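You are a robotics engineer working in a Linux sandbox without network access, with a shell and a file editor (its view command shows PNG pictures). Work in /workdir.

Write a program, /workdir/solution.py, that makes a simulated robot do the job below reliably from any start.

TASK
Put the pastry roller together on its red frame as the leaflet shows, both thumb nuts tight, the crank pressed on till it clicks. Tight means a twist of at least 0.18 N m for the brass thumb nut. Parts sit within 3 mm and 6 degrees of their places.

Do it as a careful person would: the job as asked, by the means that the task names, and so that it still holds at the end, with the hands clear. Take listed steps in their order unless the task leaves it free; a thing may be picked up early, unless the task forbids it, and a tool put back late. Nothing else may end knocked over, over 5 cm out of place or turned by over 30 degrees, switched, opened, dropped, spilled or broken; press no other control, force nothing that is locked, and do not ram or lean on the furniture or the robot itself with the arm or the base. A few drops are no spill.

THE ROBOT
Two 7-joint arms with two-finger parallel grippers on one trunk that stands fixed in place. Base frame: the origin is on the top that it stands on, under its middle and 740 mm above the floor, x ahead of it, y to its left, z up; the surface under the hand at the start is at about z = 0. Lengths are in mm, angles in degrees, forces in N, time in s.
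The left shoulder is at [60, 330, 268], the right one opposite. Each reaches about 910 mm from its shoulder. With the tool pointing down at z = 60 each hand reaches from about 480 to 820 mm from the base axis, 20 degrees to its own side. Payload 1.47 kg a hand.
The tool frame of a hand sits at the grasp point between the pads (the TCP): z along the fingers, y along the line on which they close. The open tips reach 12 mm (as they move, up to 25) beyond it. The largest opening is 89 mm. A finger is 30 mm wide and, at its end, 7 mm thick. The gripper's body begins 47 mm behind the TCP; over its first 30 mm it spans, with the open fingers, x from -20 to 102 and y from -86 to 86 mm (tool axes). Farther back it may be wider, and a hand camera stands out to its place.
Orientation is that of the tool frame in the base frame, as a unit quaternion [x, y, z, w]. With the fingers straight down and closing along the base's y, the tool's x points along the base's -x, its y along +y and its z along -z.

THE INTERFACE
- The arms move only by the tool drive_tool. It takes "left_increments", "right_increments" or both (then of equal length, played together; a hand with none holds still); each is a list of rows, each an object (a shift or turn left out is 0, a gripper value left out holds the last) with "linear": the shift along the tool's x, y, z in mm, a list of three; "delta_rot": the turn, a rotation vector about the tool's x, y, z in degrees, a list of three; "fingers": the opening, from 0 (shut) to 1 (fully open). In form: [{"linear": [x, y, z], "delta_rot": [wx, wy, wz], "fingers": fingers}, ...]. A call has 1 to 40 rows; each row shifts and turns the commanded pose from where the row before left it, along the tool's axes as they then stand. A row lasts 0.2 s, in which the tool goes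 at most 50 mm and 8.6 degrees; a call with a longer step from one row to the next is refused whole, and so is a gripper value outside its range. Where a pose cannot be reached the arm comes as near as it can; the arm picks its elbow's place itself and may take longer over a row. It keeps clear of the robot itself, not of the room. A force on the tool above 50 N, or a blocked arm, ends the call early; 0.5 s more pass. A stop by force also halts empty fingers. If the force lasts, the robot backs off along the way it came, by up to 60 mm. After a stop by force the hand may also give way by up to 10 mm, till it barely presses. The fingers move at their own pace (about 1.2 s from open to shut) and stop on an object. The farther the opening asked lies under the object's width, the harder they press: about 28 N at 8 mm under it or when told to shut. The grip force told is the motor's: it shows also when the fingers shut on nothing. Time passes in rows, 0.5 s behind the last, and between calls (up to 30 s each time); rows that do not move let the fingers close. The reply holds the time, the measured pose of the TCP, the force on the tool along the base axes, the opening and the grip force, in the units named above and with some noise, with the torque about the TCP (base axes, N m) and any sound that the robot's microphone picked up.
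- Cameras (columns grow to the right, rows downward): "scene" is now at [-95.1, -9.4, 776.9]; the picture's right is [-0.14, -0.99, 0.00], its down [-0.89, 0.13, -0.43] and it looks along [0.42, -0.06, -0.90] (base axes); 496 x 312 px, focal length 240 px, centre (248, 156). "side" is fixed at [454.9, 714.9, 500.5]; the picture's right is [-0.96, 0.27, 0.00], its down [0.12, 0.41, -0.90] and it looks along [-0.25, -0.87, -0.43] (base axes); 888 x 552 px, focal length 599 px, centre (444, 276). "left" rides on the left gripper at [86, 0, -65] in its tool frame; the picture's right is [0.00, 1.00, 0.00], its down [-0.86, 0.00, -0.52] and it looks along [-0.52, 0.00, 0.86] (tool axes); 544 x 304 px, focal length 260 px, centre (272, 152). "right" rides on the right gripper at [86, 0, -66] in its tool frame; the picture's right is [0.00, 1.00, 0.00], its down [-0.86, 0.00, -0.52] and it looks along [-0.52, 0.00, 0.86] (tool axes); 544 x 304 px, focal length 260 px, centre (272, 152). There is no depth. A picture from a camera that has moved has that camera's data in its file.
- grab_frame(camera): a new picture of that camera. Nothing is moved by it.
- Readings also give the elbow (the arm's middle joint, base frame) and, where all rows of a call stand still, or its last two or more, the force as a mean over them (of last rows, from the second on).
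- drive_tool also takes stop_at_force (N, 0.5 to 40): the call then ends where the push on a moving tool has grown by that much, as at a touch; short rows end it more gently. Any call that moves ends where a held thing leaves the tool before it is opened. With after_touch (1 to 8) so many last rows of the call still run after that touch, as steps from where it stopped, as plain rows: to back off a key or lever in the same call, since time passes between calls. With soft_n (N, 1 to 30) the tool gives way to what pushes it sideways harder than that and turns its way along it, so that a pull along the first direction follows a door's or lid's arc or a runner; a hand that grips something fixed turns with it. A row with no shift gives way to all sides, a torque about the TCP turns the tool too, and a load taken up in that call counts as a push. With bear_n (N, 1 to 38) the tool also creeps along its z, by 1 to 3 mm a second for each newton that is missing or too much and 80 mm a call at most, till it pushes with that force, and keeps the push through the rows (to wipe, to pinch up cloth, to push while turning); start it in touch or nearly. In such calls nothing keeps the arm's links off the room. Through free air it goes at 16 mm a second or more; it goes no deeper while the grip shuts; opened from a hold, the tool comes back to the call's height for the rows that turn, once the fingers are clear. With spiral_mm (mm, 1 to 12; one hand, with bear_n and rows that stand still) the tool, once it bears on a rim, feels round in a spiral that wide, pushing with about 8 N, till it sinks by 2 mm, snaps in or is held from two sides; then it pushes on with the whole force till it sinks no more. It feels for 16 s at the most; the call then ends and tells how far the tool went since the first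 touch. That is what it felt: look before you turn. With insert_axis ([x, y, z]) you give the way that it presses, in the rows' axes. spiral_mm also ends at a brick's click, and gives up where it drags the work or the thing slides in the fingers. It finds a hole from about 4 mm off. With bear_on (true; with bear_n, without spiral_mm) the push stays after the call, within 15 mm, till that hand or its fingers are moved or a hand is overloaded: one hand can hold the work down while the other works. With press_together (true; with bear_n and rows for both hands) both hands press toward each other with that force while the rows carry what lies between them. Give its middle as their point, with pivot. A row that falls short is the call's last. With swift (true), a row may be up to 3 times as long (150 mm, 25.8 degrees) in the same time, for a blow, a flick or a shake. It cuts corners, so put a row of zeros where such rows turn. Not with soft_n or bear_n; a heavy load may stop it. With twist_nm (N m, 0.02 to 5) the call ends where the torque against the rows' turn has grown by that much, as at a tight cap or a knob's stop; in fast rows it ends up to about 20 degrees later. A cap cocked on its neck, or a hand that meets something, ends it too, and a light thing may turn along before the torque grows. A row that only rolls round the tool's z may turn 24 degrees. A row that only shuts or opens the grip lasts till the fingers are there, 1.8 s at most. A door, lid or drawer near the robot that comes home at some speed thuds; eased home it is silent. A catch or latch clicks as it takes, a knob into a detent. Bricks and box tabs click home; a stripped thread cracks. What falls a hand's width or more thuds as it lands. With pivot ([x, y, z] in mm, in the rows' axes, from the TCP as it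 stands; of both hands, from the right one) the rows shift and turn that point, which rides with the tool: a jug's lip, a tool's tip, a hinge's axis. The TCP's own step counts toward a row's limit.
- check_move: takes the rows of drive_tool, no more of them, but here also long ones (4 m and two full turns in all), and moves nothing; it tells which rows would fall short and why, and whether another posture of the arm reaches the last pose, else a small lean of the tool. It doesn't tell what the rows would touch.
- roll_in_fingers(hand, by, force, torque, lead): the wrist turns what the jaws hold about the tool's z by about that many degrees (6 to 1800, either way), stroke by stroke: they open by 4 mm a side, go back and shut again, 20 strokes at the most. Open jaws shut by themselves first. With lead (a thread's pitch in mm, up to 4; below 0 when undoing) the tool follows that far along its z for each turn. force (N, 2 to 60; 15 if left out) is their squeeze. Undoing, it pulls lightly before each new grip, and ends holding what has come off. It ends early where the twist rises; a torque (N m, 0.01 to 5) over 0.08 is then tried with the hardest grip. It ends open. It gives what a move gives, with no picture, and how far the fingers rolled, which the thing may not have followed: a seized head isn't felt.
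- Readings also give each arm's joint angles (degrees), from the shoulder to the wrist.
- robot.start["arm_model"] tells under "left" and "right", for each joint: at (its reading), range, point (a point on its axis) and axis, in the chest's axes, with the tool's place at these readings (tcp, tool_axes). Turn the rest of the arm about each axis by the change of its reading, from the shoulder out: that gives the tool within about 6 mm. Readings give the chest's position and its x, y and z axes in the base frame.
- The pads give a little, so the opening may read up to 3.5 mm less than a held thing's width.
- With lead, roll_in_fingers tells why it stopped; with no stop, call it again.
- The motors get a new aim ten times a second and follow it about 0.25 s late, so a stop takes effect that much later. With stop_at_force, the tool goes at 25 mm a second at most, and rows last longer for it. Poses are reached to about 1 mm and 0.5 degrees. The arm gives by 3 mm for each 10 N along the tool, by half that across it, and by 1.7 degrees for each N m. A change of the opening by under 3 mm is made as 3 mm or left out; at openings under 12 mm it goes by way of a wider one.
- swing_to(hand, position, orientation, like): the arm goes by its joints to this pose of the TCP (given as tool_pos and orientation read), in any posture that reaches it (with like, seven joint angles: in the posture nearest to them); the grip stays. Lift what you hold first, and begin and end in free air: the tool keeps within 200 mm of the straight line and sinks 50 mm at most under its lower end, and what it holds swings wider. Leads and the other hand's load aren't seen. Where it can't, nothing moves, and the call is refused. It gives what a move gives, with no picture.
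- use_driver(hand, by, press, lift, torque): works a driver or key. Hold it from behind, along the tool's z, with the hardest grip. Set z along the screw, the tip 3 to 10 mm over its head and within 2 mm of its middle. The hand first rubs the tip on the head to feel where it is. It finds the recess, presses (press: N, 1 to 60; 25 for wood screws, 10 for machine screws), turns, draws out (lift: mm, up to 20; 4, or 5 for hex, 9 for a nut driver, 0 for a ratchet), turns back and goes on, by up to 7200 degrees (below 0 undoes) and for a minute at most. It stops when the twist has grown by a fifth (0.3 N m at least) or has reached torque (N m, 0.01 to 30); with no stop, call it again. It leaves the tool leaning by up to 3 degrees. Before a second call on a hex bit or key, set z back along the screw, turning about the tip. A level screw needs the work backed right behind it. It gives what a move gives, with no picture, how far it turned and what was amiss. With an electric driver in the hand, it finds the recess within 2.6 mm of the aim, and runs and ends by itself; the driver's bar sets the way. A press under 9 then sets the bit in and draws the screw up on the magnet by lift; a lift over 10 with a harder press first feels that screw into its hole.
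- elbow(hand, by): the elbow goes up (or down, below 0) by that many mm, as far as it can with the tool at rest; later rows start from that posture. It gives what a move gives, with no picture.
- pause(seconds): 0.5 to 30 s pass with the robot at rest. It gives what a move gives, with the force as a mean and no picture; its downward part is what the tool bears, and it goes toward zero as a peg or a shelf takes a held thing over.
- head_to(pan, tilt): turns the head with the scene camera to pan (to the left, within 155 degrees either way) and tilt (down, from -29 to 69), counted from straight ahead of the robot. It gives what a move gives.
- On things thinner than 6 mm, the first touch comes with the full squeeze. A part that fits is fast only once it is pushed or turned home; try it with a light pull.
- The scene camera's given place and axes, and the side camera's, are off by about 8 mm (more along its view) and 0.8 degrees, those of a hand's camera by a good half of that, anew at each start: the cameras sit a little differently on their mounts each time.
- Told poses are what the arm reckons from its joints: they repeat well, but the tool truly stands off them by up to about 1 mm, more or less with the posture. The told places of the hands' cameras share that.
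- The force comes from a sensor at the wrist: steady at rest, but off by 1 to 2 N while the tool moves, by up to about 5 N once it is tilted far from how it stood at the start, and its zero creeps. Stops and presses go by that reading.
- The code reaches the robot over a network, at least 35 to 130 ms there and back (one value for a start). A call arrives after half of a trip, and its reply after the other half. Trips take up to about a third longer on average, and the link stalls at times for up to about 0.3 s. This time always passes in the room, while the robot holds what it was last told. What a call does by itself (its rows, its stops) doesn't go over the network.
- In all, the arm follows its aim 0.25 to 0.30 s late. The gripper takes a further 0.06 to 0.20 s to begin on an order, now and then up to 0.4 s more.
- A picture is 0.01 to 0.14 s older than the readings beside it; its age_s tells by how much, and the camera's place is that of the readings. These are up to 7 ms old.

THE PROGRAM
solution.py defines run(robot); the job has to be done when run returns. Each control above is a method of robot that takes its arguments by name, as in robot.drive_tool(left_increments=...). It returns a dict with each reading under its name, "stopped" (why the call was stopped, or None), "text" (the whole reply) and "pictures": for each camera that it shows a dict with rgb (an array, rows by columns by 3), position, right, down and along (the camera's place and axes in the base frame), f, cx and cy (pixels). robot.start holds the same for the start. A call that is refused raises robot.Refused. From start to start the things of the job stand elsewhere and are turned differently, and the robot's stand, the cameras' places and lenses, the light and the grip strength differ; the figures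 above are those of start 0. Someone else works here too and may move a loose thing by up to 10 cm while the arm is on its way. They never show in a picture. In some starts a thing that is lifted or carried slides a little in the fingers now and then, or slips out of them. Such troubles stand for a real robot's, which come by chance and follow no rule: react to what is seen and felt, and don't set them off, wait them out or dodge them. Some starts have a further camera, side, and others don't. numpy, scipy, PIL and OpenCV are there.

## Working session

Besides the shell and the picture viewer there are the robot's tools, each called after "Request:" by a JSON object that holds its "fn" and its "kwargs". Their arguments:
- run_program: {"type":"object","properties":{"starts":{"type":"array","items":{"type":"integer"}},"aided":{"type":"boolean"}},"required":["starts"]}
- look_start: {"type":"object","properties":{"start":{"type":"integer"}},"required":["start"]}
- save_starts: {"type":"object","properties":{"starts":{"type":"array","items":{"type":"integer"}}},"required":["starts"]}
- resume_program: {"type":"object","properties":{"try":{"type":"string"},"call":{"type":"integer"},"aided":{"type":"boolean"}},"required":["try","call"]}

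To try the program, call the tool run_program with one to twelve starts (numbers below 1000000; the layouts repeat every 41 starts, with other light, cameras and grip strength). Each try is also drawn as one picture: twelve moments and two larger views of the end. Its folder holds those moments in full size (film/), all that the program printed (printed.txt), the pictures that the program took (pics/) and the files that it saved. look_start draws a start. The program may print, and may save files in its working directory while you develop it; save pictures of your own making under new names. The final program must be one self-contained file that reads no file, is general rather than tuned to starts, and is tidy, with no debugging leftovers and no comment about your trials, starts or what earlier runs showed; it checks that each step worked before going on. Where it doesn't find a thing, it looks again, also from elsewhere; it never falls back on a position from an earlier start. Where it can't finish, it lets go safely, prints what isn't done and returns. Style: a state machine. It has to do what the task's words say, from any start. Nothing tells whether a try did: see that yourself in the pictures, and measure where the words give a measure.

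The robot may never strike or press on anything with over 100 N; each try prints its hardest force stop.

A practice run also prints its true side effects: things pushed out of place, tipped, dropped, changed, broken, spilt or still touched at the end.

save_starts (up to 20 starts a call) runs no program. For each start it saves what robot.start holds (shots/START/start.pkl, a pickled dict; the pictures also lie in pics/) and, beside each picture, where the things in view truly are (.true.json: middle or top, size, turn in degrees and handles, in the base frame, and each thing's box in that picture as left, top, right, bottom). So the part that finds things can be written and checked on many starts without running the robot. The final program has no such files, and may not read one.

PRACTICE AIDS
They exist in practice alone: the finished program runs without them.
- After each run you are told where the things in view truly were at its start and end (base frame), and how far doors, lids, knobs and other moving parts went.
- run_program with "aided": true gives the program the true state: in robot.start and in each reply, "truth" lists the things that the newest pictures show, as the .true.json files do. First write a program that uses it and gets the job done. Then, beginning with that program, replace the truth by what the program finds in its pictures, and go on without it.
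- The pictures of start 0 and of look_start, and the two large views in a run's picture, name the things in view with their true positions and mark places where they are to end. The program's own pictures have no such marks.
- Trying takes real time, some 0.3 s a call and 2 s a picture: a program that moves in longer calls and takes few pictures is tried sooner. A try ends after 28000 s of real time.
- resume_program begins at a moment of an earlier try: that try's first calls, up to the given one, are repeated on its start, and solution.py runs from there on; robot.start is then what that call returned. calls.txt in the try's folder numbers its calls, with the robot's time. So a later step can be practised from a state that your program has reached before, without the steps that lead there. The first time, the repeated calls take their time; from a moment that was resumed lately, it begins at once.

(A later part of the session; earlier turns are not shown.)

```bash
cd /workdir; ls; ls dev; wc -l src/*; sed -n 1,330p src/80_job.py
```

```text
dev
pics
runs
shots
solution.py
src
start0
base.py
bench.py
body.py
body2.py
bshow.py
build.py
e1.py
e2.py
e3.py
e_survey.py
ed.py
exp.py
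final_043.py
frames.pkl
g1.py
g2.py
g3.py
geo.py
kin0.py
kin1.py
lab.py
lint.py
logwrap.py
mkrooms.py
mont.py
moves.py
par.pkl
par2.pkl
plotlay.py
rooms.pkl
seg.sh
show.py
sim.py
src_026
src_029
src_031
src_038
src_039
src_040
src_041
src_042
src_043
t_a.py
t_b.py
t_b2.py
t_b3.py
t_b4.py
t_c.py
t_cal.py
t_cal2.py
t_crank.py
t_d.py
t_d2.py
t_d3.py
t_edge.py
t_f.py
t_f2.py
t_find.py
t_fing.py
t_grips.py
t_map.py
t_plan.py
t_room.py
t_stock.py
t_w.py
tr.py
truth.py
v.py
x.py
x_c.py
x_drop.py
x_multi.py
    21 src/00_head.py
    67 src/10_pose.py
   173 src/20_solids.py
   168 src/30_things.py
   207 src/40_vision.py
   160 src/45_find.py
   194 src/50_arm.py
   226 src/60_room.py
   292 src/70_plan.py
   705 src/80_job.py
  2213 total


# ---------------------------------------------------------------- the job

SURVEY = (("left", 260), ("right", -240), ("right", -420), ("right", -600), ("left", 90), ("left", -80))
FLOORS = (130, 180, 225, 280, 340)
NEAR_BY = np.array([1.5, 1.5, 0.2, 0.0, 0.0, 0.4])
IN_NOTCHES = np.array([0.3, 2.0, 0.5, 0.0, 0.0, 0.0])
IN_PLACE = np.array([0.6, 0.6, 3.0, 1.0, 1.0, 1.0])
IN_HAND = np.array([1.5, 0.0, 1.5, 0.0, 2.0, 0.0])
PATIENCE = 36
THREAD, LEAD, TIGHT = 7.3, 1.25, 0.26


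def viewpoint(target, yaw, lean, distance):
    """The pose from which a hand camera looks at a spot; the lean is a rotation vector."""
    back = distance * np.array([0.34, 0, -0.94]) - CAMERA_IN_TOOL[:3, 3]
    return shift(*target) @ spin(lean) @ spin(Z * yaw) @ FINGERS_DOWN @ shift(*back)


def viewpoints(obstacles, arm, target, distance):
    """The easiest viewpoint on each side of a spot with its cost, the easiest first."""
    hinge = unit(np.cross(Z, target - arm.kinematics.shoulder))
    found = []
    for yaw in (90, 180, -90, 0):
        tools = [(abs(lean) / 12, viewpoint(target, yaw, lean * hinge, distance + abs(lean)))
                 for lean in (0, -15, 15, -30, 30, -42)]
        found.append(min(((obstacles.cost(arm, tool, 0) + extra, tool) for extra, tool in tools), key=first_of))
    return sorted((option for option in found if option[0] < 12), key=first_of)


class Job:
    """The state machine.  Each state is a method that does its part and returns the next state."""

    def __init__(self, robot):
        self.arms = {hand: Arm(robot, hand) for hand in ("left", "right")}
        self.room, self.steps, self.views = Room(), leaflet_steps(), []
        self.arm, self.parked, self.refusal = self.arms["left"], set(), robot.Refused
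        self.pick = self.hold = self.target = self.last_seen = self.stuck = None
        self.begin_step()

    def begin_step(self):
        """Forgets what went wrong with the step before."""
        self.setbacks, self.vain_searches, self.fastened = 0, 0, False
        self.mistaken, self.failed_picks, self.failed_grips, self.used_spots = [], [], [], []

    def run(self, state):
        last_resorts = iter([self.give_up, self.withdraw])
        while state is not None:
            checkpoint(self, state)  #dev
            try:
                state = state()
            except (Trouble, self.refusal, ValueError, LookupError) as trouble:
                if not isinstance(trouble, (Trouble, self.refusal)): _tb.print_exc(file=_sys.stdout)  #dev
                print(f"{self.step.label}: {trouble}")
                self.setbacks += 1
                state = self.recover if self.setbacks < PATIENCE else next(last_resorts, None)
        for step in self.steps[len(self.room.built):]:
            print(f"Not done: {step.label}")

    @property
    def step(self):
        return self.steps[min(len(self.room.built), len(self.steps) - 1)]

    @property
    def both(self):
        """The arms, the working one first."""
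        return sorted(self.arms.values(), key=lambda arm: arm is not self.arm)

    # ------------------------------------------------------------ moving and looking

    def ways_to(self, arm, goal, aside):
        """Ways that rise as far as they must to keep clear of everything, the best first.

        While they rise and sink they also move so far away from the other arm.  Out of a cramped
        place they may be as narrow as that is.
        """
        obstacles, ways = self.room.obstacles(), []
        hand = hand_shape(round(max(arm.opening, 45)))

        def gap(tool):
            load = 30 if self.hold is None else obstacles.load_clearance(self.step.kind, tool @ self.hold)
            return min(load, obstacles.clearance(hand, tool))

        def leeway(tool):
            return gap(tool) + cramped * max(1 - norm((tool - arm.aim)[:3, 3]) / 200, 0)

        def above(tool):
            away = aside * unit((tool[:3, 3] - arm.kinematics.shoulder * (1, -1, 1)) * (1, 1, 0))
            heights = sorted({max(floor, tool[2, 3]) for floor in FLOORS})
            tools = [shift(*away) @ raised(tool, height) for height in heights]
            return [tool for tool in tools if arm.kinematics.best(tool)[1] < math.inf]

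        starts, ends, cramped = above(arm.aim) or [arm.aim], above(goal), 1.3 * max(5 - gap(arm.aim), 0)
        for start, end in sorted(itertools.product(starts, ends), key=lambda pair: pair[0][2, 3] + pair[1][2, 3]):
            arc = [start] + arm.arc(start, end)
            ramps = [low + share * (high - low)
                     for low, high in ((arm.aim, start), (goal, end)) for share in (0.3, 0.6) if aside]
            ways.append((-min(*map(leeway, arc + ramps), 22), arc + [goal]))
            if sum(option[0] <= -22 for option in ways) == 3:
                break
        return [way for narrowness, way in sorted(ways, key=first_of) if narrowness < -4]

    def travel(self, goal, *onward, opening=None):
        """Takes the working arm to a pose; False if there is no way there and onward."""
        ways = (way for aside in (0, 70, 140) for way in self.ways_to(self.arm, goal, aside)[:3:2])
        way = next((way for way in ways if self.arm.reaches(*way, *onward)), None)
        log("travel", self.arm.hand, goal[:3, 3], way and round(way[0][2, 3]))  #dev
        if way is not None:
            self.parked.discard(self.arm)
            for leg in np.array_split(way, math.ceil(len(way) / 12)):
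                self.arm.go(*leg, opening=opening, rest=2 * np.array_equal(leg[-1], goal))
                self.arm.raise_elbow()
        return way is not None

    def work_with(self, arm):
        """Parks the other arm at its side of the table; the left one swings, which keeps its elbow off the wall."""
        for other in set(self.arms.values()) - self.parked - {arm}:
            self.arm = other
            if other.hand == "left":
                goal = flat(310, np.clip(self.room.frame[1, 3] + 660, 310, 600), 330, 210) @ FINGERS_DOWN
                there = other.swing(goal) or self.travel(goal)
            else:
                goal = flat(300, -700, 330, 122) @ FINGERS_DOWN
                there = self.travel(goal) or other.swing(goal)
            if not there:
                raise Trouble(f"the {other.hand} arm can't get out of the way")
            self.parked.add(other)
        self.arm = arm

    def look(self):
        view = self.arm.look()
        if view.camera.calibrated:
            self.room.note_wood(view)
        return view

    def look_at(self, target, distance, count):
        """Views of a spot from so many sides, by the arm that has it easiest."""
        obstacles, views = self.room.obstacles(), []
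        options = [(cost + 3 * (arm is not self.arm) + 9 * (not arm.camera.calibrated), arm, tool)
                   for arm in self.both for cost, tool in viewpoints(obstacles, arm, target, distance)]
        for _, arm, tool in sorted(options, key=first_of)[:count + 2]:
            if len(views) < count:
                self.work_with(arm)
                views += [self.look()] if self.travel(tool, opening=0) else []
        return views

    def missing(self, kind):
        """How many parts of a kind are still needed and not known to lie anywhere."""
        needed = sum(step.kind is kind for step in self.steps[len(self.room.built):])
        return needed - len(self.room.lying(kind))

    def missing_kinds(self):
        return [kind for kind in dict.fromkeys(step.kind for step in self.steps) if self.missing(kind) > 0]

    def note_things(self, sightings, views, least):
        """Notes missing parts that were sighted; of two that claim one spot the likelier counts."""
        room = self.room
        for sighting in sorted(sightings, key=lambda found: -found.merit):
            kind, rivals = sighting.kind, [thing for thing in room.loose if overlap(thing, sighting)]
            log("sighting", kind.name, sighting.spot, sighting.place[2, :3], sighting.merit, room.doubt(sighting), len(rivals))  #dev
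            merit = sighting.merit - room.doubt(sighting)
            doubts = sum(kind.gap(sighting.place, place) < 5 for place in self.mistaken)
            if (merit > least + 0.17 * doubts and self.missing(kind) > 0 and not room.is_in_the_work(sighting)
                    and all(thing.kind is not kind and Sighting(thing.kind, thing.place, views).merit < merit - 0.1
                            for thing in rivals)):
                room.loose = [thing for thing in room.loose if thing not in rivals] + [Thing(kind, sighting.place)]

    def confirm(self, thing, views):
        """Fits a loose thing to views; gives how it shows in the last of them."""
        others = self.room.shapes()
        fit = Fit(thing.kind.shape, thing.place, views, thing.slack, others=others, reaches=(6, 4, 2.5, 1.5))
        sighting = Sighting(thing.kind, fit.place, views[-1:], others=others, reaches=(2.5, 1.5))
        log("confirm", thing.kind.name, sighting.spot, fit.moved, np.array([sighting.merit, sighting.likeness, fit.support, fit.detail, fit.seen, sighting.filled, sighting.apart]))  #dev
        if sighting.likeness > 0.3:
            thing.lies_at(fit.place)
        return sighting

    def sight_on_frame(self, views):
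        """Where the views show the part on its way or in its place, if they do, and whether it is home."""
        step, room = self.step, self.room
        best = None
        for short, roll in itertools.product(np.arange(0, step.entry + 1, 5), step.rolls):
            sighting = Sighting(step.kind, room.frame @ step.short_by(short, roll), views, IN_PLACE, room.shapes())
            best = sighting if best is None or sighting.likeness > best.likeness else best
            if best.likeness > 0.7:
                break
        short = (inverse(room.frame) @ best.place - step.place)[:3, 3] @ step.back
        log("on frame", short, best.fit.moved, np.array([best.likeness, best.fit.support, best.fit.detail, best.fit.seen, best.filled]))  #dev
        if best.likeness < 0.52:
            return None, False
        return best.place, short < step.leeway and abs(best.fit.moved[0]) < 2.4

    def lose(self, spot):
        """Notes that the part is no longer where it was, but somewhere near a spot."""
        self.last_seen, self.hold = spot * (1, 1, 0), None
        self.setbacks += 1

    def forget(self, thing):
        """Notes that a loose part doesn't lie as it was taken to."""
        self.room.loose.remove(thing)
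        self.mistaken.append(thing.place)
        self.lose(thing.spot)

    def check_load(self):
        """Looks whether the part is still in the fingers and how it lies there; gives the view."""
        arm, kind, width, view = self.arm, self.step.kind, self.pick.grip.width, self.look()
        pads, expected = arm.tool @ shift(z=tip_reach(width) - 6), arm.tool @ self.hold
        if not arm.holds(width):
            self.lose(carry(expected, kind.shape.middle))
            raise Trouble("it slipped out of the fingers")

        def slid(doubt, z=0, turn=0):
            guess = pads @ nudge((0, 0, z, 0, turn, 0)) @ inverse(pads) @ expected
            sighting = Sighting(kind, guess, [view], IN_HAND, others, pivot=pads, reaches=(6, 4, 2.5, 1.5, 1.5))
            return sighting.likeness - doubt, inverse(pads) @ sighting.place @ inverse(expected) @ pads

        others = self.room.shapes()
        options = [slid(0)]
        if options[0][0] < 0.58:
            options += [slid(0.1, z=z) for z in (-5, 5, 10)]
            options += [slid(0.2, turn=side * turn) for turn in (10, 22, 36, 52, 70, 88) for side in (-1, 1)]
        likeness, slide = max(options, key=first_of)
        log("load", arm.opening, np.array([options[0][0], likeness]), *[np.r_[s[[0, 2], 3], turn_of(s)[1]] for s in (options[0][1], slide)])  #dev
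        if abs(turn_of(slide)[1]) < 4:
            sunk = slide[2, 3] - slide[0, 3] * np.divide(*carry(inverse(pads), view.eye[:3, 3])[::-2])
            slide = shift(z=sunk * (abs(sunk) > 2))
        if likeness > 0.35:
            self.hold = inverse(arm.tool) @ pads @ slide @ inverse(pads) @ expected
            if np.abs(slide - np.eye(4)).max() > 0.01: log("  SLID", slide[2, 3], turn_of(slide)[1])  #dev
        view.load = [(kind.shape, arm.tool @ self.hold)]
        return view

    def is_askew(self):
        """Whether the part lies so far off its planned grip that it can't be put on."""
        off = self.hold @ self.pick.grip.tool
        return norm(turn_of(off)) > 12 or norm(off[:3, 3]) > 9

    def goal(self, distance):
        """The tool's pose when the part is so far short of its place."""
        return self.target @ self.step.short_by(distance) @ inverse(self.hold)

    def shortfall(self):
        """How far the part in the fingers is short of its place."""
        return (inverse(self.target) @ self.arm.tool @ self.hold - self.step.place)[:3, 3] @ self.step.back

    def let_go(self):
        self.arm.grip(self.pick.grip.width + 7)
        self.arm.drive(rest=1)
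        self.hold = self.target = None

    # ------------------------------------------------------------ states: getting to know the place

    def survey(self):
        """Looks over the table with both hand cameras and finds the frame; each time from other spots."""
        self.views, aside = [], 45 * (0, 1, -1)[self.vain_searches % 3]
        self.vain_searches += 1
        for hand, y in SURVEY:
            self.arm = arm = self.arms[hand]
            goal = viewpoint((320, y + aside, 0), 90, -20 * X, 370)
            if not self.views and arm.drive(raised(arm.aim, 330), opening=0):
                arm.swing(goal)
            arm.go(*arm.arc(arm.aim, goal), opening=0, rest=1)
            self.views.append(arm.look())
            self.room.note_wood(self.views[-1])
        frames = search(FRAME, self.views)
        if not frames:
            self.setbacks += PATIENCE // 3
            raise Trouble("the red frame is not to be seen")
        self.room.frame = frames[0].place
        self.room.outline()
        return self.calibrate

    def calibrate(self):
        """Looks at the frame from three sides with each hand, which tells how the cameras truly sit."""
        room = self.room
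        for arm in self.arms.values():
            self.work_with(arm)
            options = viewpoints(room.obstacles(), arm, carry(room.frame, (-15, 0, 40)), 285)[:3]
            for _, tool in sorted(options, key=lambda option: arm.kinematics.best(option[1])[0][6]):
                if self.travel(tool):
                    self.views.append(arm.look())
        sighting = calibrate(room.frame, showing(self.views, FRAME.shape, room.frame))
        log("frame", sighting.place[:3, 3], yaw_of(sighting.place), sighting.fit.support, *[arm.camera.error for arm in self.arms.values()])  #dev
        if sighting.fit.support < 0.45:
            raise Trouble("the red frame can't be measured")
        room.frame, room.measured = sighting.place, True
        room.bare[:] = False
        for view in self.views:
            room.note_wood(view)
        sightings = [found for kind in self.missing_kinds() for found in room.search_table(kind, self.views, False)]
        self.note_things(sightings, self.views, 0.42)
        room.outline()
        self.views = []
        self.begin_step()
        return self.choose

    def find(self):
        """Takes stock where a part was last seen; while it is missing, looks all round the frame and on it."""
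        kind, room, doubt = self.step.kind, self.room, 0.07 * self.vain_searches
        targets = [(x, y, 0) for y in (0, -240, 240, -380, 380) for x in (-170, 90)] + [(0, 0, 0)]
        targets = list(carry(room.frame, targets))
        if self.last_seen is not None:
            targets = [self.last_seen] + sorted(targets, key=lambda target: norm(target - self.last_seen))
        for target in targets:
            over_frame = room.is_over_frame(target, 30)
            self.last_seen = target
            views = self.look_at(target * (1, 1, 0) + over_frame * DECK_Z * Z, 300, 2)
            self.last_seen, known = None, room.lying(kind)
            if not views:
                continue
            room.review(views, target)
            sightings = [found for lost in self.missing_kinds() for found in room.search_table(lost, views, True)]
            if self.missing(kind) > 0 and over_frame:
                if self.sight_on_frame(views)[0] is not None:
                    return self.inspect
                sightings += [found for found in room.search_frame(kind, views)
                              if found.merit > 0.62 - doubt and len(views) > 1]
            self.note_things(sightings, views, 0.5 - doubt)
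            room.note_strays(views, target)
            if self.missing(kind) < 1 or any(thing not in known for thing in room.lying(kind)):
                return self.choose
            strays = [thing for thing in room.loose if isinstance(thing, Stray) and thing.colour == kind.marks[0][0]]
            if self.setbacks < PATIENCE // 2 and self.reach_to_shove(strays):
                return self.shove
        self.mistaken = []
        self.vain_searches += 1
        self.setbacks += PATIENCE // 4
        raise Trouble("it is not to be found")
```

```bash
cd /workdir; sed -n 330,705p src/80_job.py
```

```text
    # ------------------------------------------------------------ states: fetching a part

    def reach(self, picks):
        """Brings a hand in front of the first pick that it can get to; False if there is none."""
        ruled_out = list(self.failed_picks)
        for pick in picks:
            if (pick.arm, pick.grip) not in self.failed_grips and not any(pick.is_like(other) for other in ruled_out):
                log("try", self.step.label, pick.direct, pick.arm.hand, pick.cost, pick.thing.spot, pick.tool[:3, 2], pick.opening, getattr(pick, "way", ""))  #dev
                self.work_with(pick.arm)
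                if self.travel(pick.tool @ LEAD_IN, pick.tool, opening=pick.opening):
                    self.pick = pick
                    return True
                ruled_out.append(pick)
        return False

    def reach_to_take(self, things, limit=math.inf):
        picks = ranked_picks(self.room, self.both, self.step, things, haste=5 * self.setbacks)
        return self.reach(pick for pick in picks if pick.cost < limit)

    def reach_to_shove(self, things):
        options = [shove for thing in things for shove in shoves(self.room, self.both, thing)]
        return self.reach(sorted(options, key=lambda shove: shove.cost))

    def choose(self):
        """Goes for a part of the next step; one that has fallen on the frame comes first."""
        things = self.room.lying(self.step.kind)
        if self.setbacks >= PATIENCE:
            raise Trouble("it has been tried too often")
        if not things or self.last_seen is not None:
            return self.find
        on_frame = [thing for thing in things if thing.spot[2] > DECK_Z]
        if self.reach_to_take(on_frame) or self.reach_to_take(things, HOPELESS):
            return self.approach
        self.failed_grips = []
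        if self.reach_to_shove(self.room.round_about(things)):
            return self.shove
        if self.reach_to_take(things):
            return self.approach
        self.failed_picks = []
        self.forget(things[0])
        raise Trouble("no hand can get at it")

    def shove(self):
        """Slides a thing that can't be gripped, or that is in the way, to where there is room."""
        arm, shove = self.arm, self.pick
        self.failed_picks.append(shove)
        if not isinstance(shove.thing, Stray):
            sighting = self.confirm(shove.thing, [self.look()])
            if sighting.fit.seen > 0.5 and sighting.merit < 0.3 and sighting.likeness < 0.45:
                self.forget(shove.thing)
                return self.choose
        self.room.loose.remove(shove.thing)
        self.lose(shove.thing.spot + shove.way / 2)
        if arm.drive(shove.tool, stride=5, stop_at_force=6):
            arm.drive(shift(*shove.way) @ shove.tool, stride=5, stop_at_force=10)
            arm.go(shift(*-5 * unit(shove.way)) @ arm.aim)
        arm.go(arm.aim @ shift(z=-60), stride=12)
        return self.choose

    def approach(self):
        """Makes sure that the part still lies there, and comes down round it."""
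        arm, pick, thing = self.arm, self.pick, self.pick.thing
        above, views = arm.aim, [self.look()]
        sighting = self.confirm(thing, views)
        there = sighting.merit > 0.5 - 0.07 * self.vain_searches or sighting.likeness > 0.55
        if there:
            if not arm.drive(pick.tool @ shift(z=-40), rest=2):
                self.fail_pick("the hand can't get near it")
            sighting = self.confirm(thing, views + [self.look()])
            there = sighting.merit > 0.3 or sighting.likeness > 0.55
        if not there:
            self.forget(thing)
            self.failed_picks.append(pick)
            arm.go(above)
            return self.choose
        if not (arm.step_to(pick.tool @ shift(z=-8), stride=5, stop_at_force=8)
                and arm.step_to(pick.tool, stride=3, stop_at_force=8)):
            self.fail_pick("the fingers met something on the way down")
        log("at grasp", (inverse(pick.tool) @ arm.tool)[:3, 3], arm.force)  #dev
        return self.grasp

    def fail_pick(self, reason):
        self.failed_picks.append(self.pick)
        self.last_seen = self.pick.thing.spot * (1, 1, 0)
        raise Trouble(reason)

    def shut(self):
        """Shuts the fingers on the part."""
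        self.arm.grip(0)
        self.arm.drive(rest=2)
        if not self.arm.holds(self.pick.grip.width) or self.arm.opening > self.pick.grip.width + 3:
            self.fail_pick("the fingers did not close on it")

    def grasp(self):
        """Shuts the fingers, measures how the part lies in them and lifts it."""
        arm, pick, kind = self.arm, self.pick, self.step.kind
        self.shut()
        lay, pinched = pick.thing.place @ pick.twin, arm.tool @ inverse(pick.grip.tool)
        expected = flat(*pinched[:2, 3], lay[2, 3], turn_of(pinched @ inverse(lay))[2]) @ pose(turn=lay[:3, :3])
        fit = Fit(kind.shape, expected, [self.look()], (1.5, 1.5, 0.1, 0, 0, 0.7), reaches=(5, 3, 1.5, 1.5))
        log("gripped", arm.opening, arm.force, fit.moved, np.array([fit.support, fit.detail, fit.seen]))  #dev
        self.hold = inverse(arm.tool) @ fit.place
        self.room.loose.remove(pick.thing)
        self.mistaken = []
        aside = way_out(self.room.obstacles(), kind, fit.place, arm.tool, pick.grip.width)
        log("aside", aside)  #dev
        arm.go(shift(z=7) @ arm.aim, shift(*aside + 7 * Z) @ arm.aim, stride=7)
        arm.go(shift(z=45) @ arm.aim, stride=20, rest=1)
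        self.check_load()
        return self.offer if pick.direct and not self.is_askew() else self.set_down

    def set_down(self):
        """Puts the part on a free spot of the table."""
        arm, step, planned = self.arm, self.step, self.hold
        self.setbacks += 1
        places = stopovers(self.room, self.both, step, planned, self.pick.grip.width, self.used_spots)
        for place in itertools.islice(places, 12):
            tool = place @ inverse(planned)
            if self.travel(shift(z=65) @ tool, tool):
                self.check_load()
                swung = norm(turn_of(inverse(planned) @ self.hold)) > 12
                if swung and self.setbacks < PATIENCE:
                    return self.set_down
                if arm.drive(shift(z=12) @ tool, stride=5, stop_at_force=5):
                    arm.step_to(shift(z=-2) @ tool, stride=2, stop_at_force=5)
                log("set down", (arm.tool - tool)[:3, 3], arm.force)  #dev
                self.let_go()
                self.used_spots.append(carry(place, step.kind.shape.middle) * (1, 1, 0))
                if swung or not step.kind.can_rest(place):
                    self.last_seen = place[:3, 3] * (1, 1, 0)
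                else:
                    self.room.loose.append(Thing(step.kind, step.kind.grounded(place)))
                arm.go(arm.aim @ shift(z=-50), stride=20)
                return self.choose
        return self.let_down

    def let_down(self):
        """Lowers the part right where it is till it rests on something, and lets go."""
        arm, kind = self.arm, self.step.kind
        place, above = arm.tool @ self.hold, arm.aim
        arm.drive(shift(z=-kind.lowest(place) - 2) @ above, stride=4, stop_at_force=5)
        self.let_go()
        self.lose(carry(place, kind.shape.middle))
        self.failed_picks.append(self.pick)
        arm.go(above, stride=12)
        return self.choose

    # ------------------------------------------------------------ states: putting a part on

    def close_in(self, gap, stride):
        """Brings the part so near to where it first meets the work."""
        if not self.arm.step_to(self.goal(self.step.entry + gap), stride=stride, stop_at_force=8):
            raise Trouble("it was stopped on the way to its place")

    def offer(self):
        """Brings the part in front of its place and measures the frame from there."""
        arm, step, frame = self.arm, self.step, self.room.frame
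        places = [frame @ step.short_by(short) for short in (step.entry + 45, step.release)]
        if not self.travel(*(place @ inverse(self.hold) for place in places)):
            self.failed_grips.append((arm, self.pick.grip))
            raise Trouble("the arm can't reach its place")
        views = [self.check_load()]
        if not self.is_askew():
            self.target = frame
            self.close_in(14, stride=5)
            views.append(self.check_load())
        if self.is_askew():
            raise Trouble("it has swung in the fingers")
        others = self.room.shapes()[1:]
        guide, place, slack = (FRAME_PINS, frame, NEAR_BY) if step.kind is not CRANK else (*others.pop(2), IN_NOTCHES)
        pivot = frame @ shift(*step.place[:3, 3])
        fit = Fit(guide, place, views, slack, pivot, others + [(FRAME_BODY, frame)], reaches=(6, 4, 2.5, 1.5))
        log("target", fit.moved, np.array([fit.support, fit.seen]))  #dev
        if fit.support > 0.3:
            self.target = fit.place @ inverse(place) @ frame
        for distance in (8, 3):
            self.close_in(distance, stride=3)
            log("aim", (arm.tool - self.goal(step.entry + distance))[:3, 3], turn_of(arm.tool @ inverse(self.goal(0))))  #dev
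        return self.put_on

    @property
    def put_on(self):
        """The state that takes the part the rest of its way."""
        return {NUT: self.screw, CRANK: self.press}.get(self.step.kind, self.lower)

    def sink(self, end):
        """Moves the part on till it is so far short of its place; False if it meets something."""
        mouth = self.step.entry - 22
        for distance, stride in ((max(mouth, end), 2), (min(end + 6, mouth), 5), (end, 2)):
            ahead = end <= distance < self.shortfall() - 1
            if ahead and not self.arm.step_to(self.goal(distance), stride=stride, stop_at_force=6):
                log("sink", self.shortfall(), (self.arm.tool - self.goal(self.shortfall()))[:2, 3], self.arm.force, self.arm.torque)  #dev
                return False
        return True

    def push(self, force, **options):
        """Presses the part toward its place."""
        arm = self.arm
        axis = -self.step.back @ (inverse(self.target) @ arm.aim)[:3, :3]
        arm.drive(rest=8, bear_n=force, insert_axis=axis.tolist(), **options)
        arm.aim = pose(arm.tool[:3, 3], arm.aim[:3, :3])

    def feel(self, force=5):
        """Feels round for the holes; True if the part went on."""
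        arm, before = self.arm, self.shortfall()
        jam = arm.tool[:3, 3]  #dev
        self.push(force, spiral_mm=4)
        self.target = shift(*(arm.tool - self.goal(self.shortfall()))[:3, 3]) @ self.target
        log("feel", self.shortfall(), arm.tool[:3, 3] - jam, arm.stopped)  #dev
        return self.shortfall() < before - 1.5 and norm((self.target - self.room.frame)[:3, 3]) < 7

    def work_on(self, end, enough):
        """Sinks the part; where it is stopped twice, farther short than is enough, it feels for the holes."""
        last_stop = math.inf
        for _ in range(10):
            if self.sink(end) or self.shortfall() < enough or not self.arm.holds(self.pick.grip.width):
                return
            if self.shortfall() > last_stop - 1.2 and not self.feel():
                break
            last_stop = self.shortfall()
        if self.shortfall() > enough + 1.5 and self.arm.holds(self.pick.grip.width):
            raise Trouble("it does not go on")

    def lower(self):
        """Lowers the part over its posts or into its notches."""
        self.work_on(self.step.release or -1.5, self.step.release + 2)
        if self.step.kind in (DRIVE_ROLLER, TOP_ROLLER) and self.arm.holds(self.pick.grip.width):
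            return self.centre
        self.let_go()
        return self.withdraw_from_part

    def centre(self):
        """Feels how far a roller can slide between its blocks, and leaves it in the middle."""
        arm, axis, ends = self.arm, self.target[:3, 1], []
        start = shift(z=2) @ pose(arm.tool[:3, 3], arm.aim[:3, :3])
        for side in (-1, 1):
            arm.go(start, stride=2, rest=1)
            if not arm.drive(shift(*side * 8 * axis) @ start, stride=1, stop_at_force=5):
                ends.append((arm.tool - start)[:3, 3] @ axis)
            log("end", ends, arm.force)  #dev
        middle = shift(*axis * (np.mean(ends) if len(ends) == 2 else 0)) @ start
        arm.go(middle, stride=2, rest=1)
        arm.step_to(shift(z=-2) @ middle, stride=1, stop_at_force=6)
        log("centred", (inverse(self.room.frame) @ arm.tool @ self.hold)[:3, 3])  #dev
        self.let_go()
        return self.withdraw_from_part

    def screw(self):
        """Sets the nut on its stud and the open fingers evenly round it."""
        self.work_on(-1.5, THREAD + 2)
        centred = self.target @ self.step.short_by(self.shortfall()) @ self.pick.grip.tool
        held = self.arm.holds(self.pick.grip.width)
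        self.let_go()
        if held and self.arm.step_to(centred, stride=2, stop_at_force=8):
            return self.tighten
        return self.withdraw_from_part

    def tighten(self):
        """Turns the nut down till it takes the torque."""
        arm = self.arm
        for _ in range(5):
            arm.raise_elbow()
            arm.call("roll_in_fingers", by=750, lead=LEAD, torque=TIGHT)
            log("rolled", arm.tool[:3, 3], arm.force, arm.torque, arm.joints)  #dev
            if arm.stopped:
                break
        self.fastened = "torque asked for" in (arm.stopped or "")
        return self.withdraw_from_part

    def press(self):
        """Slides the crank onto its stub and presses till it clicks."""
        arm = self.arm
        self.sink(2)
        self.push(10)
        log("pushed", self.shortfall(), arm.force)  #dev
        if self.shortfall() > 5 and not self.feel(10):
            raise Trouble("it does not go on")
        for force in (17, 23, 28, 33):
            if not arm.heard_click:
                self.push(force)
                log("pushed", self.shortfall(), arm.force, arm.opening)  #dev
        if not arm.heard_click:
            raise Trouble("it does not click")
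        self.fastened = True
        self.let_go()
        return self.withdraw_from_part

    def withdraw_from_part(self):
        """Backs the open hand off the part."""
        self.last_seen = carry(self.room.frame, self.step.place[:3, 3])
        self.arm.go(self.arm.aim @ shift(z=-50), stride=12)
        self.arm.go(raised(self.arm.aim, STUD_Z + 45), opening=self.pick.grip.width + 30, rest=1)
        return self.inspect

    def inspect(self):
        """Looks whether the part sits in its place."""
        step, room = self.step, self.room
        place, home = self.sight_on_frame([self.look()])
        if not home:
            views = self.look_at(carry(room.frame, step.place[:3, 3]), 230, 2)
            place, home = self.sight_on_frame(views or [self.look()])
        if place is None:
            self.lose(carry(room.frame, step.place[:3, 3]))
            raise Trouble("it is not in its place")
        self.last_seen = None
        if not home or step.kind in (NUT, CRANK) and not self.fastened:
            self.stuck = Thing(step.kind, place)
            return self.regrip
        room.built.append((step.kind, room.frame @ step.place))
        self.begin_step()
        return self.choose if len(room.built) < len(self.steps) else self.withdraw

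    def regrip(self):
        """Takes hold of a part that has stayed on its way, to go on with it."""
        self.setbacks += 2
        self.last_seen = self.stuck.spot
        for pick in sorted(direct_picks(self.room, self.both, self.step, self.stuck), key=lambda option: option.cost):
            self.work_with(pick.arm)
            if self.setbacks < PATIENCE and self.travel(pick.tool @ shift(z=-60), pick.tool, opening=pick.opening):
                self.pick = pick
                if not self.arm.step_to(pick.tool, stride=4, stop_at_force=8):
                    self.fail_pick("the fingers met something on the way down")
                self.shut()
                self.hold, self.target, self.last_seen = inverse(pick.grip.tool), self.room.frame, None
                return self.put_on
        raise Trouble("it has stuck on its way")

    # ------------------------------------------------------------ states: troubles and the end

    def back_off(self):
        """Draws the hand out of where it is, the way it came."""
        arm = self.arm
        if self.hold is None:
            if arm.squeeze > 5 and arm.opening > 1 and self.pick:
                arm.grip(max(self.pick.opening, arm.opening + 7))
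            away = arm.aim @ shift(z=-60)
        elif self.target is not None:
            away = self.goal(self.step.entry + 30)
        else:
            away = shift(z=40) @ arm.aim
        self.target = None
        if arm.aim[2, 3] < 260:
            arm.drive(away, stride=5, stop_at_force=25)
        arm.raise_elbow()

    def recover(self):
        """Frees the hand and takes up the step anew."""
        self.back_off()
        if not self.room.measured:
            return self.survey
        if len(self.room.built) == len(self.steps):
            return self.withdraw
        if self.hold is not None:
            self.check_load()
        return self.choose if self.hold is None else self.set_down

    def give_up(self):
        """Lets go safely: on a free spot, or failing that where the part is."""
        self.back_off()
        for state in (self.set_down, self.let_down):
            if self.hold is not None:
                with contextlib.suppress(Trouble, self.refusal):
                    state()
        return self.withdraw

    def withdraw(self):
        """Takes the hands clear of the work."""
        if self.room.frame is not None:
            self.work_with(None)
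        return None


def run(robot):
    job = Job(robot)
    job.run(job.survey)
```

```bash
cd /workdir; cat src/60_room.py src/30_things.py
```

```text
# ---------------------------------------------------------------- the room

CELL, REVIEWED = 5.0, 190.0
CELLS = np.stack(np.meshgrid(np.arange(-100, 860, CELL), np.arange(-950, 600, CELL), 0.0, indexing="ij"), -1)[:, :, 0]
STANDS = Shape([upright(60, y, zs, radius) for y in (-330, 330) for zs, radius in (((0, 12), 64), ((0, 330), 50))]
               + [upright(0, 0, (0, 110), 50), Rod((0, 0, 100), (-50, 0, 450), 30)])
STANDS_CLOUD = STANDS.cloud(10.0)
OVERHANGS = Shape([Box((-40, 160), (y - 100, y + 100), (30, 400)) for y in (-330, 330)])


def distances_to(mask):
    return CELL * cv2.distanceTransform((~mask).view(np.uint8), cv2.DIST_L2, 5)


def cell_of(points):
    indices = np.round((np.asarray(points)[..., :2] - CELLS[0, 0, :2]) / CELL).astype(int)
    return tuple(np.clip(indices, 0, np.array(CELLS.shape[:2]) - 1).T)


def footprint(points):
    mask = np.zeros(CELLS.shape[:2], bool)
    mask[cell_of(points)] = True
    return mask


class Thing:
    """A loose part and where it lies."""

    def __init__(self, kind, place):
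        self.kind = kind
        self.lies_at(place)

    @property
    def spot(self):
        return carry(self.place, self.kind.shape.middle)

    @property
    def slack(self):
        return ON_TOP if self.kind.lowest(self.place) < 1 else ASKEW / 4

    def lies_at(self, place):
        self.place = self.kind.grounded(place) if self.kind.lowest(place) < 2.5 else place


class Stray(Thing):
    """Something of a colour that covers some cells of the top and isn't recognised."""

    def __init__(self, cells, colour):
        (x, y), (length, width), yaw = cv2.minAreaRect(cells[:, :2].astype(np.float32))
        shape = Shape([Box((-length / 2, length / 2), (-width / 2, width / 2), (0, 20))])
        super().__init__(Kind("stray", shape, colour), flat(x, y, 0, yaw))
        self.colour = colour


class Room:
    """What is known of the place: the bare wood, the leaflets behind it, the frame and the parts."""

    def __init__(self):
        self.bare = np.zeros(CELLS.shape[:2], bool)
        self.frame, self.measured, self.built, self.loose = None, False, [], []
        self.backdrop = self.strange = np.zeros((0, 3))

    def note_wood(self, view):
        """Marks the wood that a view shows; brown drawings on a leaflet don't join the top's front."""
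        _, labels = cv2.connectedComponents(grown(view.colours["wood"] & ~view.fingers(4), -1).view(np.uint8))
        pixels = view.project(CELLS)
        inside = view.within(pixels) & (carry(inverse(view.eye), CELLS)[..., 2] > 30)
        pieces = np.zeros(self.bare.shape, int)
        pieces[inside] = labels[tuple(np.round(pixels[inside]).astype(int).T[::-1])]
        self.bare |= np.isin(pieces, pieces[CELLS[..., 0] < 400]) & (pieces > 0)

    def search_table(self, kind, views, fallen):
        """Sightings of a kind of part on or at the wood round the frame."""
        near = distances_to(self.bare) < 45

        def on_wood(spots):
            return ((spots[:, 0] > -30) & (np.abs(spots[:, 1] - self.frame[1, 3]) < 520) & near[cell_of(spots)]
                    & (norm(spots - (-30, 0, 0)) > 90))

        return search(kind, views, fallen, 0.0, on_wood, self.shapes())

    def search_frame(self, kind, views):
        """Sightings of a kind of part that has fallen on the frame's deck or on the work."""
        top = max([DECK_Z + 20] + [carry(place, built.shape.hull)[:, 2].max() for built, place in self.built])
        levels = [(DECK_Z, ON_TOP)] + [(level, ASKEW) for level in np.arange(DECK_Z + 5, top + 10, 13)]
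        return [found for level, slack in levels
                for found in search(kind, views, True, level, self.is_over_frame, self.shapes(), slack)]

    def review(self, views, centre):
        """Fits the loose parts round a spot anew; forgets the strays and what isn't there any more."""
        for thing in [thing for thing in self.loose if norm(thing.spot - centre) < REVIEWED]:
            sighting = Sighting(thing.kind, thing.place, views, thing.slack, self.shapes(), reaches=(6, 4, 2.5, 1.5))
            log("review", thing.kind.name, thing.spot, sighting.fit.moved, np.array([sighting.merit, sighting.fit.seen]))  #dev
            if isinstance(thing, Stray) or sighting.merit < 0.3 and sighting.fit.seen > 0.5:
                self.loose.remove(thing)
            elif sighting.merit > 0.5:
                thing.lies_at(sighting.place)

    def note_strays(self, views, centre):
        """Notes what else stands round a spot where there was bare wood."""
        covered = grown(self.bare, -1) & (norm(CELLS - centre * (1, 1, 0)) < REVIEWED - 20)
        votes = {colour: np.zeros(covered.shape) for colour in ("red", "blue", "dark", "pale", "gold")}
        known = [(STANDS, np.eye(4)), *self.shapes(), *((thing.kind.shape, thing.place) for thing in self.loose)]
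        for view in views:
            pixels = view.project(CELLS + 4 * Z)
            covered &= view.within(pixels)
            at = tuple(np.round(pixels * covered[..., None]).astype(int).T[::-1].transpose(0, 2, 1))
            open_to_view = ~grown(np.any([view.paint(*shape) for shape in known], 0) | view.fingers(1), 4)[at]
            covered &= ~view.colours["wood"][at]
            votes = {colour: count + (view.colours[colour][at] & open_to_view) for colour, count in votes.items()}
        covered &= sum(votes.values()) > 0
        solid = cv2.morphologyEx(covered.view(np.uint8), cv2.MORPH_OPEN, np.ones((3, 3), np.uint8))
        count, labels = cv2.connectedComponents(solid)
        for blob in (labels == label for label in range(1, count)):
            stray = Stray(CELLS[blob], max(votes, key=lambda colour: votes[colour][blob].sum()))
            if np.mean(sum(votes.values())[blob] > 1) > 0.2 and self.openness(stray) > 0.6:
                self.loose.append(stray)
                log("stray", stray.colour, stray.spot, blob.sum(), self.openness(stray))  #dev

    def is_over_frame(self, spots, margin=15):
        return FRAME_BODY.distance(carry(inverse(self.frame), spots * (1, 1, 0) + 40 * Z)) < margin

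    def is_in_the_work(self, thing):
        """Whether a thing would reach into the frame or into what is on it."""
        points = carry(thing.place, thing.kind.cloud)
        return any(np.mean(shape.distance(carry(inverse(at), points)) < -1.5) > 0.03 for shape, at in self.shapes())

    def openness(self, thing):
        """The share of the top round a thing that has been seen bare or is taken by what is known."""
        apart = distances_to(footprint(carry(thing.place, thing.kind.cloud)))
        known = self.bare | grown(footprint(np.vstack([self.cloud(), STANDS_CLOUD])), 2)
        return known[(apart > 10) & (apart < 25)].mean()

    def doubt(self, thing):
        """What speaks against a thing: it lies off the wood, or toppled where something has stood all along."""
        toppled = thing.place[2, 2] < 0.95 and self.bare[cell_of(carry(thing.place, thing.kind.cloud))].mean() < 0.9
        return 0.2 * toppled + 0.6 * max(0.75 - self.openness(thing), 0)

    def lying(self, kind):
        return [thing for thing in self.loose if thing.kind is kind]

    def round_about(self, things):
        """Some loose things and those that lie close to them."""
        points = np.vstack([carry(thing.place, thing.kind.cloud) for thing in things])
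        return [other for other in self.loose if Obstacles.gap(other.kind.shape, other.place, points) < 25]

    def outline(self):
        """Takes all that rises behind the wood for leaflets, and all else that is unknown for low things."""
        self.bare |= grown(footprint(self.cloud()), 2)
        xs, ys, (frame_x, frame_y) = CELLS[:, 0, 0], CELLS[0, :, 1], self.frame[:2, 3]
        hidden = ~grown(grown(self.bare, -1), 1) | (CELLS[..., 0] > xs[-24])
        deep = cv2.morphologyEx(hidden.view(np.uint8), cv2.MORPH_OPEN, np.ones((21, 1), np.uint8)) > 0
        fronts = xs[np.argmax(deep & (CELLS[..., 0] > frame_x + 125), 0)] - CELL
        wall = np.median(fronts[np.abs(ys - frame_y) < 150]) + 210
        self.backdrop = np.array([(min(front + 0.72 * z, wall), y, z)
                                  for front, y in zip(fronts[::2], ys[::2]) for z in range(0, 480, 12)])
        edges = CELLS[~grown(self.bare, 1) & grown(self.bare, 5) & (CELLS[..., 0] < fronts)]
        self.strange = np.vstack([edges + 15 * Z, edges + 35 * Z])

    def standing(self):
        """The frame and what is on it, as kinds and places."""
        return [(FRAME, self.frame)] + self.built

    def shapes(self):
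        return [(kind.shape, place) for kind, place in self.standing()]

    def cloud(self, without=None):
        things = self.standing() + [(thing.kind, thing.place) for thing in self.loose if thing is not without]
        return np.vstack([carry(place, kind.cloud) for kind, place in things])

    def obstacles(self, without=None):
        return Obstacles(self.cloud(without), self.backdrop, self.strange)

    def free_spots(self, radius):
        """Spots on the wood that have so much room round them, with the room that each has."""
        room = distances_to(~self.bare | footprint(self.cloud()))[::4, ::4]
        spots = CELLS[::4, ::4]
        offset = spots - self.frame[:3, 3]
        good = (room > radius) & (spots[..., 0] > 130) & (offset[..., 0] < 130) & (np.abs(offset[..., 1]) < 360)
        return spots[good], room[good]


class Obstacles:
    """Points on all that a hand must keep clear of."""

    def __init__(self, things, backdrop, strange):
        self.points = np.vstack([things, backdrop, STANDS_CLOUD])
        self.margins = np.repeat([0.0, 7.0, 7.0], [len(things), len(backdrop), len(STANDS_CLOUD)])
        self.tall, self.strange = np.vstack([things[things[:, 2] > 90], backdrop[::3]]), strange

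    @staticmethod
    def gap(shape, place, points, margins=0.0):
        """The least distance from a shape to points, as far as 30 mm."""
        local = carry(inverse(place), points)
        near = largest(np.maximum(shape.corners[0] - local, local - shape.corners[-1])) < 37
        return np.min(shape.distance(local[near]) - np.broadcast_to(margins, len(points))[near], initial=30.0)

    def clearance(self, shape, place):
        return self.gap(shape, place, self.points, self.margins)

    def lets_rise(self, points):
        """Whether points are out of the room round the arms' stands, and off the wall."""
        return OVERHANGS.distance(points).min() > 0 and points[:, 0].max() < self.points[:, 0].max() - 25

    def load_clearance(self, kind, place):
        """A carried part also has to stay out of the room round the arms' stands."""
        return min(self.clearance(kind.shape, place), OVERHANGS.distance(carry(place, kind.shape.hull)).min() + 10)

    def cost(self, arm, tool, opening):
        """How awkward it is for an arm to be at a pose; infinite where it can't be."""
        joints, strain = arm.kinematics.best(tool)
        if joints is None:
            return math.inf
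        hand = hand_shape(round(opening))
        elbow, wrist, _ = arm.kinematics.links(joints)
        gap = min(self.clearance(hand, tool), Rod(wrist, elbow, 70).distance(self.tall).min())
        if gap < 1.5 or carry(tool, hand.hull)[:, 2].min() < 0.5:
            return math.inf
        spots = np.array([tool[:2, 3], wrist[:2]])
        crowding = max(230 - norm(spots - arm.kinematics.shoulder[:2] * (1, -1)).min(), 0) / 6
        crowding += max(crowding - 4, 0) ** 2 + np.maximum((140, 195) - norm(spots), 0).max() / 13
        crowding += 5 * (1 - self.gap(hand, tool, STANDS_CLOUD, 7.0) / 30)
        return (strain + crowding + 6 * max(1 - gap / 12, 0) ** 2
                + 3 * np.clip(1 - self.gap(hand, tool, self.strange) / 8, 0, 2))

# ---------------------------------------------------------------- the things of the job
#
# A part's own axes are the frame's when it is in place: the rollers lie along y, the crank is
# on the side of -y, the chute on the side of -x and z is up.

SIDE_Y, POST_X, POST_RADIUS = 70.0, 20.0, 4.0
DECK_Z, SHORT_POST_Z, STUD_Z = 55.0, 146.0, 162.0
PEG_X, PEG_Y, PEG_SHOULDER_Z, PEG_Z = -56.0, 40.0, 92.5, 99.0
BLOCK_HEIGHT, SPACER_HEIGHT, BRIDGE_HEIGHT, NUT_HEIGHT = 30.0, 9.0, 24.0, 18.0
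NOTCH_Z, SHAFT_RADIUS, ROLLER_RADIUS = 20.3, 4.5, 18.0
STUB_ROOT_Y, STUB_END_Y, CRANK_THROW = -90.0, -100.0, 52.0


def pin(x, y, low, high, radius):
    return [upright(x, y, (low, high - 1.2), radius), upright(x, y, (high - 2.2, high), radius - 1.2)]


def post_height(x, y):
    return STUD_Z if x * y < 0 else SHORT_POST_Z


def link(y, height):
    """The two bosses that slide over a pair of posts, and their holes."""
    return ([upright(x, y, (0, height), 7.9) for x in (-POST_X, POST_X)],
            [Bore((x, y, height), Z, 4.4) for x in (-POST_X, POST_X)])


def frame_shapes():
    body = [Box((-74.8, 44.8), (-99.8, 99.8), (0.3, 7), 0.5), Box((-65.5, 33.3), (-81.5, 81.5), (4, DECK_Z - 1), 2)]
    pins = []
    for side in (-1, 1):
        for x in (-POST_X, POST_X):
            pins += pin(x, side * SIDE_Y, DECK_Z - 3, post_height(x, side), POST_RADIUS - 0.1)
        pins += [upright(PEG_X, side * PEG_Y, (DECK_Z - 3, PEG_SHOULDER_Z), 5.9)]
        pins += pin(PEG_X, side * PEG_Y, PEG_SHOULDER_Z - 3, PEG_Z, 3)
    return Shape(body), Shape(pins)


def block_shape():
    bosses, holes = link(0, BLOCK_HEIGHT)
    web = [Box((-20, 20), (-7, 7), (0, NOTCH_Z))]
    web += [Box(xs, (-7, 7), (0, BLOCK_HEIGHT)) for xs in ((-20, -5.5), (5.5, 20))]
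    return Shape(bosses + web, holes)


def spacer_shape():
    bosses, holes = link(0, SPACER_HEIGHT)
    return Shape(bosses + [Box((-20, 20), (-7, 7), (0, SPACER_HEIGHT))], holes)


def bridge_shape():
    solids, holes = [Box((-10.6, 10.6), (-SIDE_Y, SIDE_Y), (16, BRIDGE_HEIGHT - 0.2))], []
    for y in (-SIDE_Y, SIDE_Y):
        bosses, bores = link(y, BRIDGE_HEIGHT)
        solids += bosses + [Box((-20, 20), (y - 7, y + 7), (0, BRIDGE_HEIGHT))]
        holes += bores
    return Shape(solids, holes)


def roller_shape(driven):
    solids = [lying(0, (-60.2, 60.2), 0, ROLLER_RADIUS),
              lying(0, (STUB_ROOT_Y if driven else -81, 81), 0, SHAFT_RADIUS)]
    return Shape(solids + [lying(0, (STUB_END_Y, STUB_ROOT_Y + 1), 0, 3)] * driven)


def chute_shape():
    walls = [Box((-27, 27), ys, (0, 18)) for ys in ((-56, -52.5), (52.5, 56))]
    return Shape([Box((-27, 27), (-56, 56), (0, 4))] + walls, [Bore((0, y, 4), Z, 3.5) for y in (-PEG_Y, PEG_Y)])


def nut_shape():
    return Shape([upright(0, 0, (0, 7), 8), upright(0, 0, (6.3, NUT_HEIGHT - 0.7), 12.8)],
                 [Bore((0, 0, NUT_HEIGHT), Z, 4)])


def crank_shape():
    return Shape([lying(0, (-18, 0), 0, 9.8), Box((0, 58), (-18, -12), (-5.5, 5.5)),
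                  lying(CRANK_THROW, (-52, -18), 0, 9.8), lying(CRANK_THROW, (-56, -51), 0, 7)],
                 [Bore((0, 0, 0), Y, 3.6)])


def tip_reach(opening):
    """How far the finger tips stand beyond the TCP."""
    return math.sqrt(59.0 ** 2 - (opening / 2 - 7.5) ** 2) - 34.0


def finger_solids(opening):
    gap, tip = opening / 2, tip_reach(opening)
    steps = ((7.5, 0, 17), (11.5, 17, 38), (17, 38, 50), (30, 50, 58), (58 - 0.37 * gap, 58, 110))
    return [Box((-15, 15), sorted((side * gap, side * (gap + thickness))), (tip - back, tip - front))
            for side in (-1, 1) for thickness, front, back in steps]


@functools.cache
def hand_shape(opening):
    """The gripper with its camera, and the room that they sweep as they back off."""
    return Shape(finger_solids(opening) + [
        Box((-21, 21), (-50, 50), (-77, -47)), Box((-38, 38), (-53, 53), (-160, -77)),
        Box((-62, -35), (-19, 19), (-200, -77)), Box((68, 104), (-17, 17), (-200, -48)),
        Box((30, 80), (-9, 9), (-200, -70)), upright(0, 0, (-290, -160), 46)])


REVERSED = spin(Z * 180)


class Kind:
    """A kind of thing.

    It is told by its marks: a colour for all of it, or colours with the pieces that have them.  Its
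    rests are the ways it lies steadily on a top, the right way up first; its stances also include
    the shaky ones.  Its twins are the turns after which it looks the same.  A pinch is a point in
    it and the line on which the jaws close.
    """

    def __init__(self, name, shape, marks, pinches=(), toppled=(), shaky=(), twins=(REVERSED,), inner=0.2):
        self.name, self.shape, self.pinches = name, shape, pinches
        self.marks = [(marks, shape)] if isinstance(marks, str) else marks
        self.size = np.ptp(shape.hull, axis=0).max()
        self.inner, self.cloud = inner, shape.cloud(4.0 if pinches else 6.0)
        self.rests = [self.grounded(spin(vector)) for vector in (0 * Z, *toppled)]
        self.stances = self.rests + [self.grounded(spin(vector)) for vector in shaky]
        self.twins = [np.eye(4), *twins]

    def skin(self):
        return self.shape.cloud(0.9)

    def gap(self, one, two):
        """How far apart two places are, where twins count as the same."""
        corners = self.shape.corners
        return min(norm(carry(one, corners) - carry(two @ twin, corners)).max() for twin in self.twins)

    def lowest(self, place):
        return carry(place, self.shape.hull)[:, 2].min()

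    def grounded(self, place):
        return shift(z=-self.lowest(place)) @ place

    def can_rest(self, place):
        return any(rest[2, :3] @ (place @ twin)[2, :3] > 0.99 for rest in self.rests for twin in self.twins)


FRAME_BODY, FRAME_PINS = frame_shapes()
WOODEN_MARKS = [("pale", Shape([lying(0, (-90, -61), 0, 3.5), lying(0, (61, 81), 0, 3.5)])),
                ("pale", Shape([lying(0, (STUB_END_Y + 1, -84), 0, 3.5)])),
                ("wood", Shape(roller_shape(True).solids[:1]))]
ROLLED = [spin(Y * angle) for angle in (11, -11, 17, -17)]
FLIPPED = shift(z=SPACER_HEIGHT) @ spin(X * 180)
HANDLE_UP = turn_of(spin(Y * 14) @ spin(X * -90))
ROUND_BARREL = [((0, y, 0), X) for y in (0, -12, 12)]

FRAME = Kind("frame", Shape(FRAME_BODY.solids + FRAME_PINS.solids), [("red", FRAME_BODY)], twins=())
BLOCK = Kind("bearing block", block_shape(), "dark", [((0, 0, 15), axis) for axis in (X, Y, Z)],
             toppled=(X * 90, X * 180), shaky=(Y * 90,))
SPACER = Kind("spacer", spacer_shape(), "blue", [((0, 0, 4.5), axis) for axis in (X, Y, Z)],
              toppled=(X * 90,), shaky=(Y * 90,), twins=(REVERSED, FLIPPED, FLIPPED @ REVERSED))
DRIVE_ROLLER = Kind("wooden roller", roller_shape(True), WOODEN_MARKS, ROUND_BARREL, twins=ROLLED)
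TOP_ROLLER = Kind("white roller", roller_shape(False), "pale", ROUND_BARREL,
                  twins=[REVERSED, *ROLLED, *(REVERSED @ twin for twin in ROLLED)])
BRIDGE = Kind("bridge", bridge_shape(), "pale", [((0, 0, 20), X)] + [((x, SIDE_Y, 12), Y) for x in (-16, 16)],
              toppled=(Y * 90, Y * 180), shaky=(Y * 25,))
NUT = Kind("thumb nut", nut_shape(), "gold", [((0, 0, 12), Y), ((0, 0, 8.65), Z)],
           toppled=(Y * 51, Y * 90, Y * 180), twins=[spin(Z * angle) for angle in range(30, 360, 30)], inner=0.5)
CHUTE = Kind("chute", chute_shape(), "pale", [((0, 54.25, 12), Y), ((-16, 54.25, 12), Y), ((0, 0, 2), X)],
             toppled=(Y * 90, X * 90, Y * 180))
CRANK = Kind("crank", crank_shape(), [("red", Shape(crank_shape().solids[2:]))],
             [((26, -15, 0), Y), ((CRANK_THROW, -37, 0), X)], toppled=(X * 180, HANDLE_UP), twins=())
```

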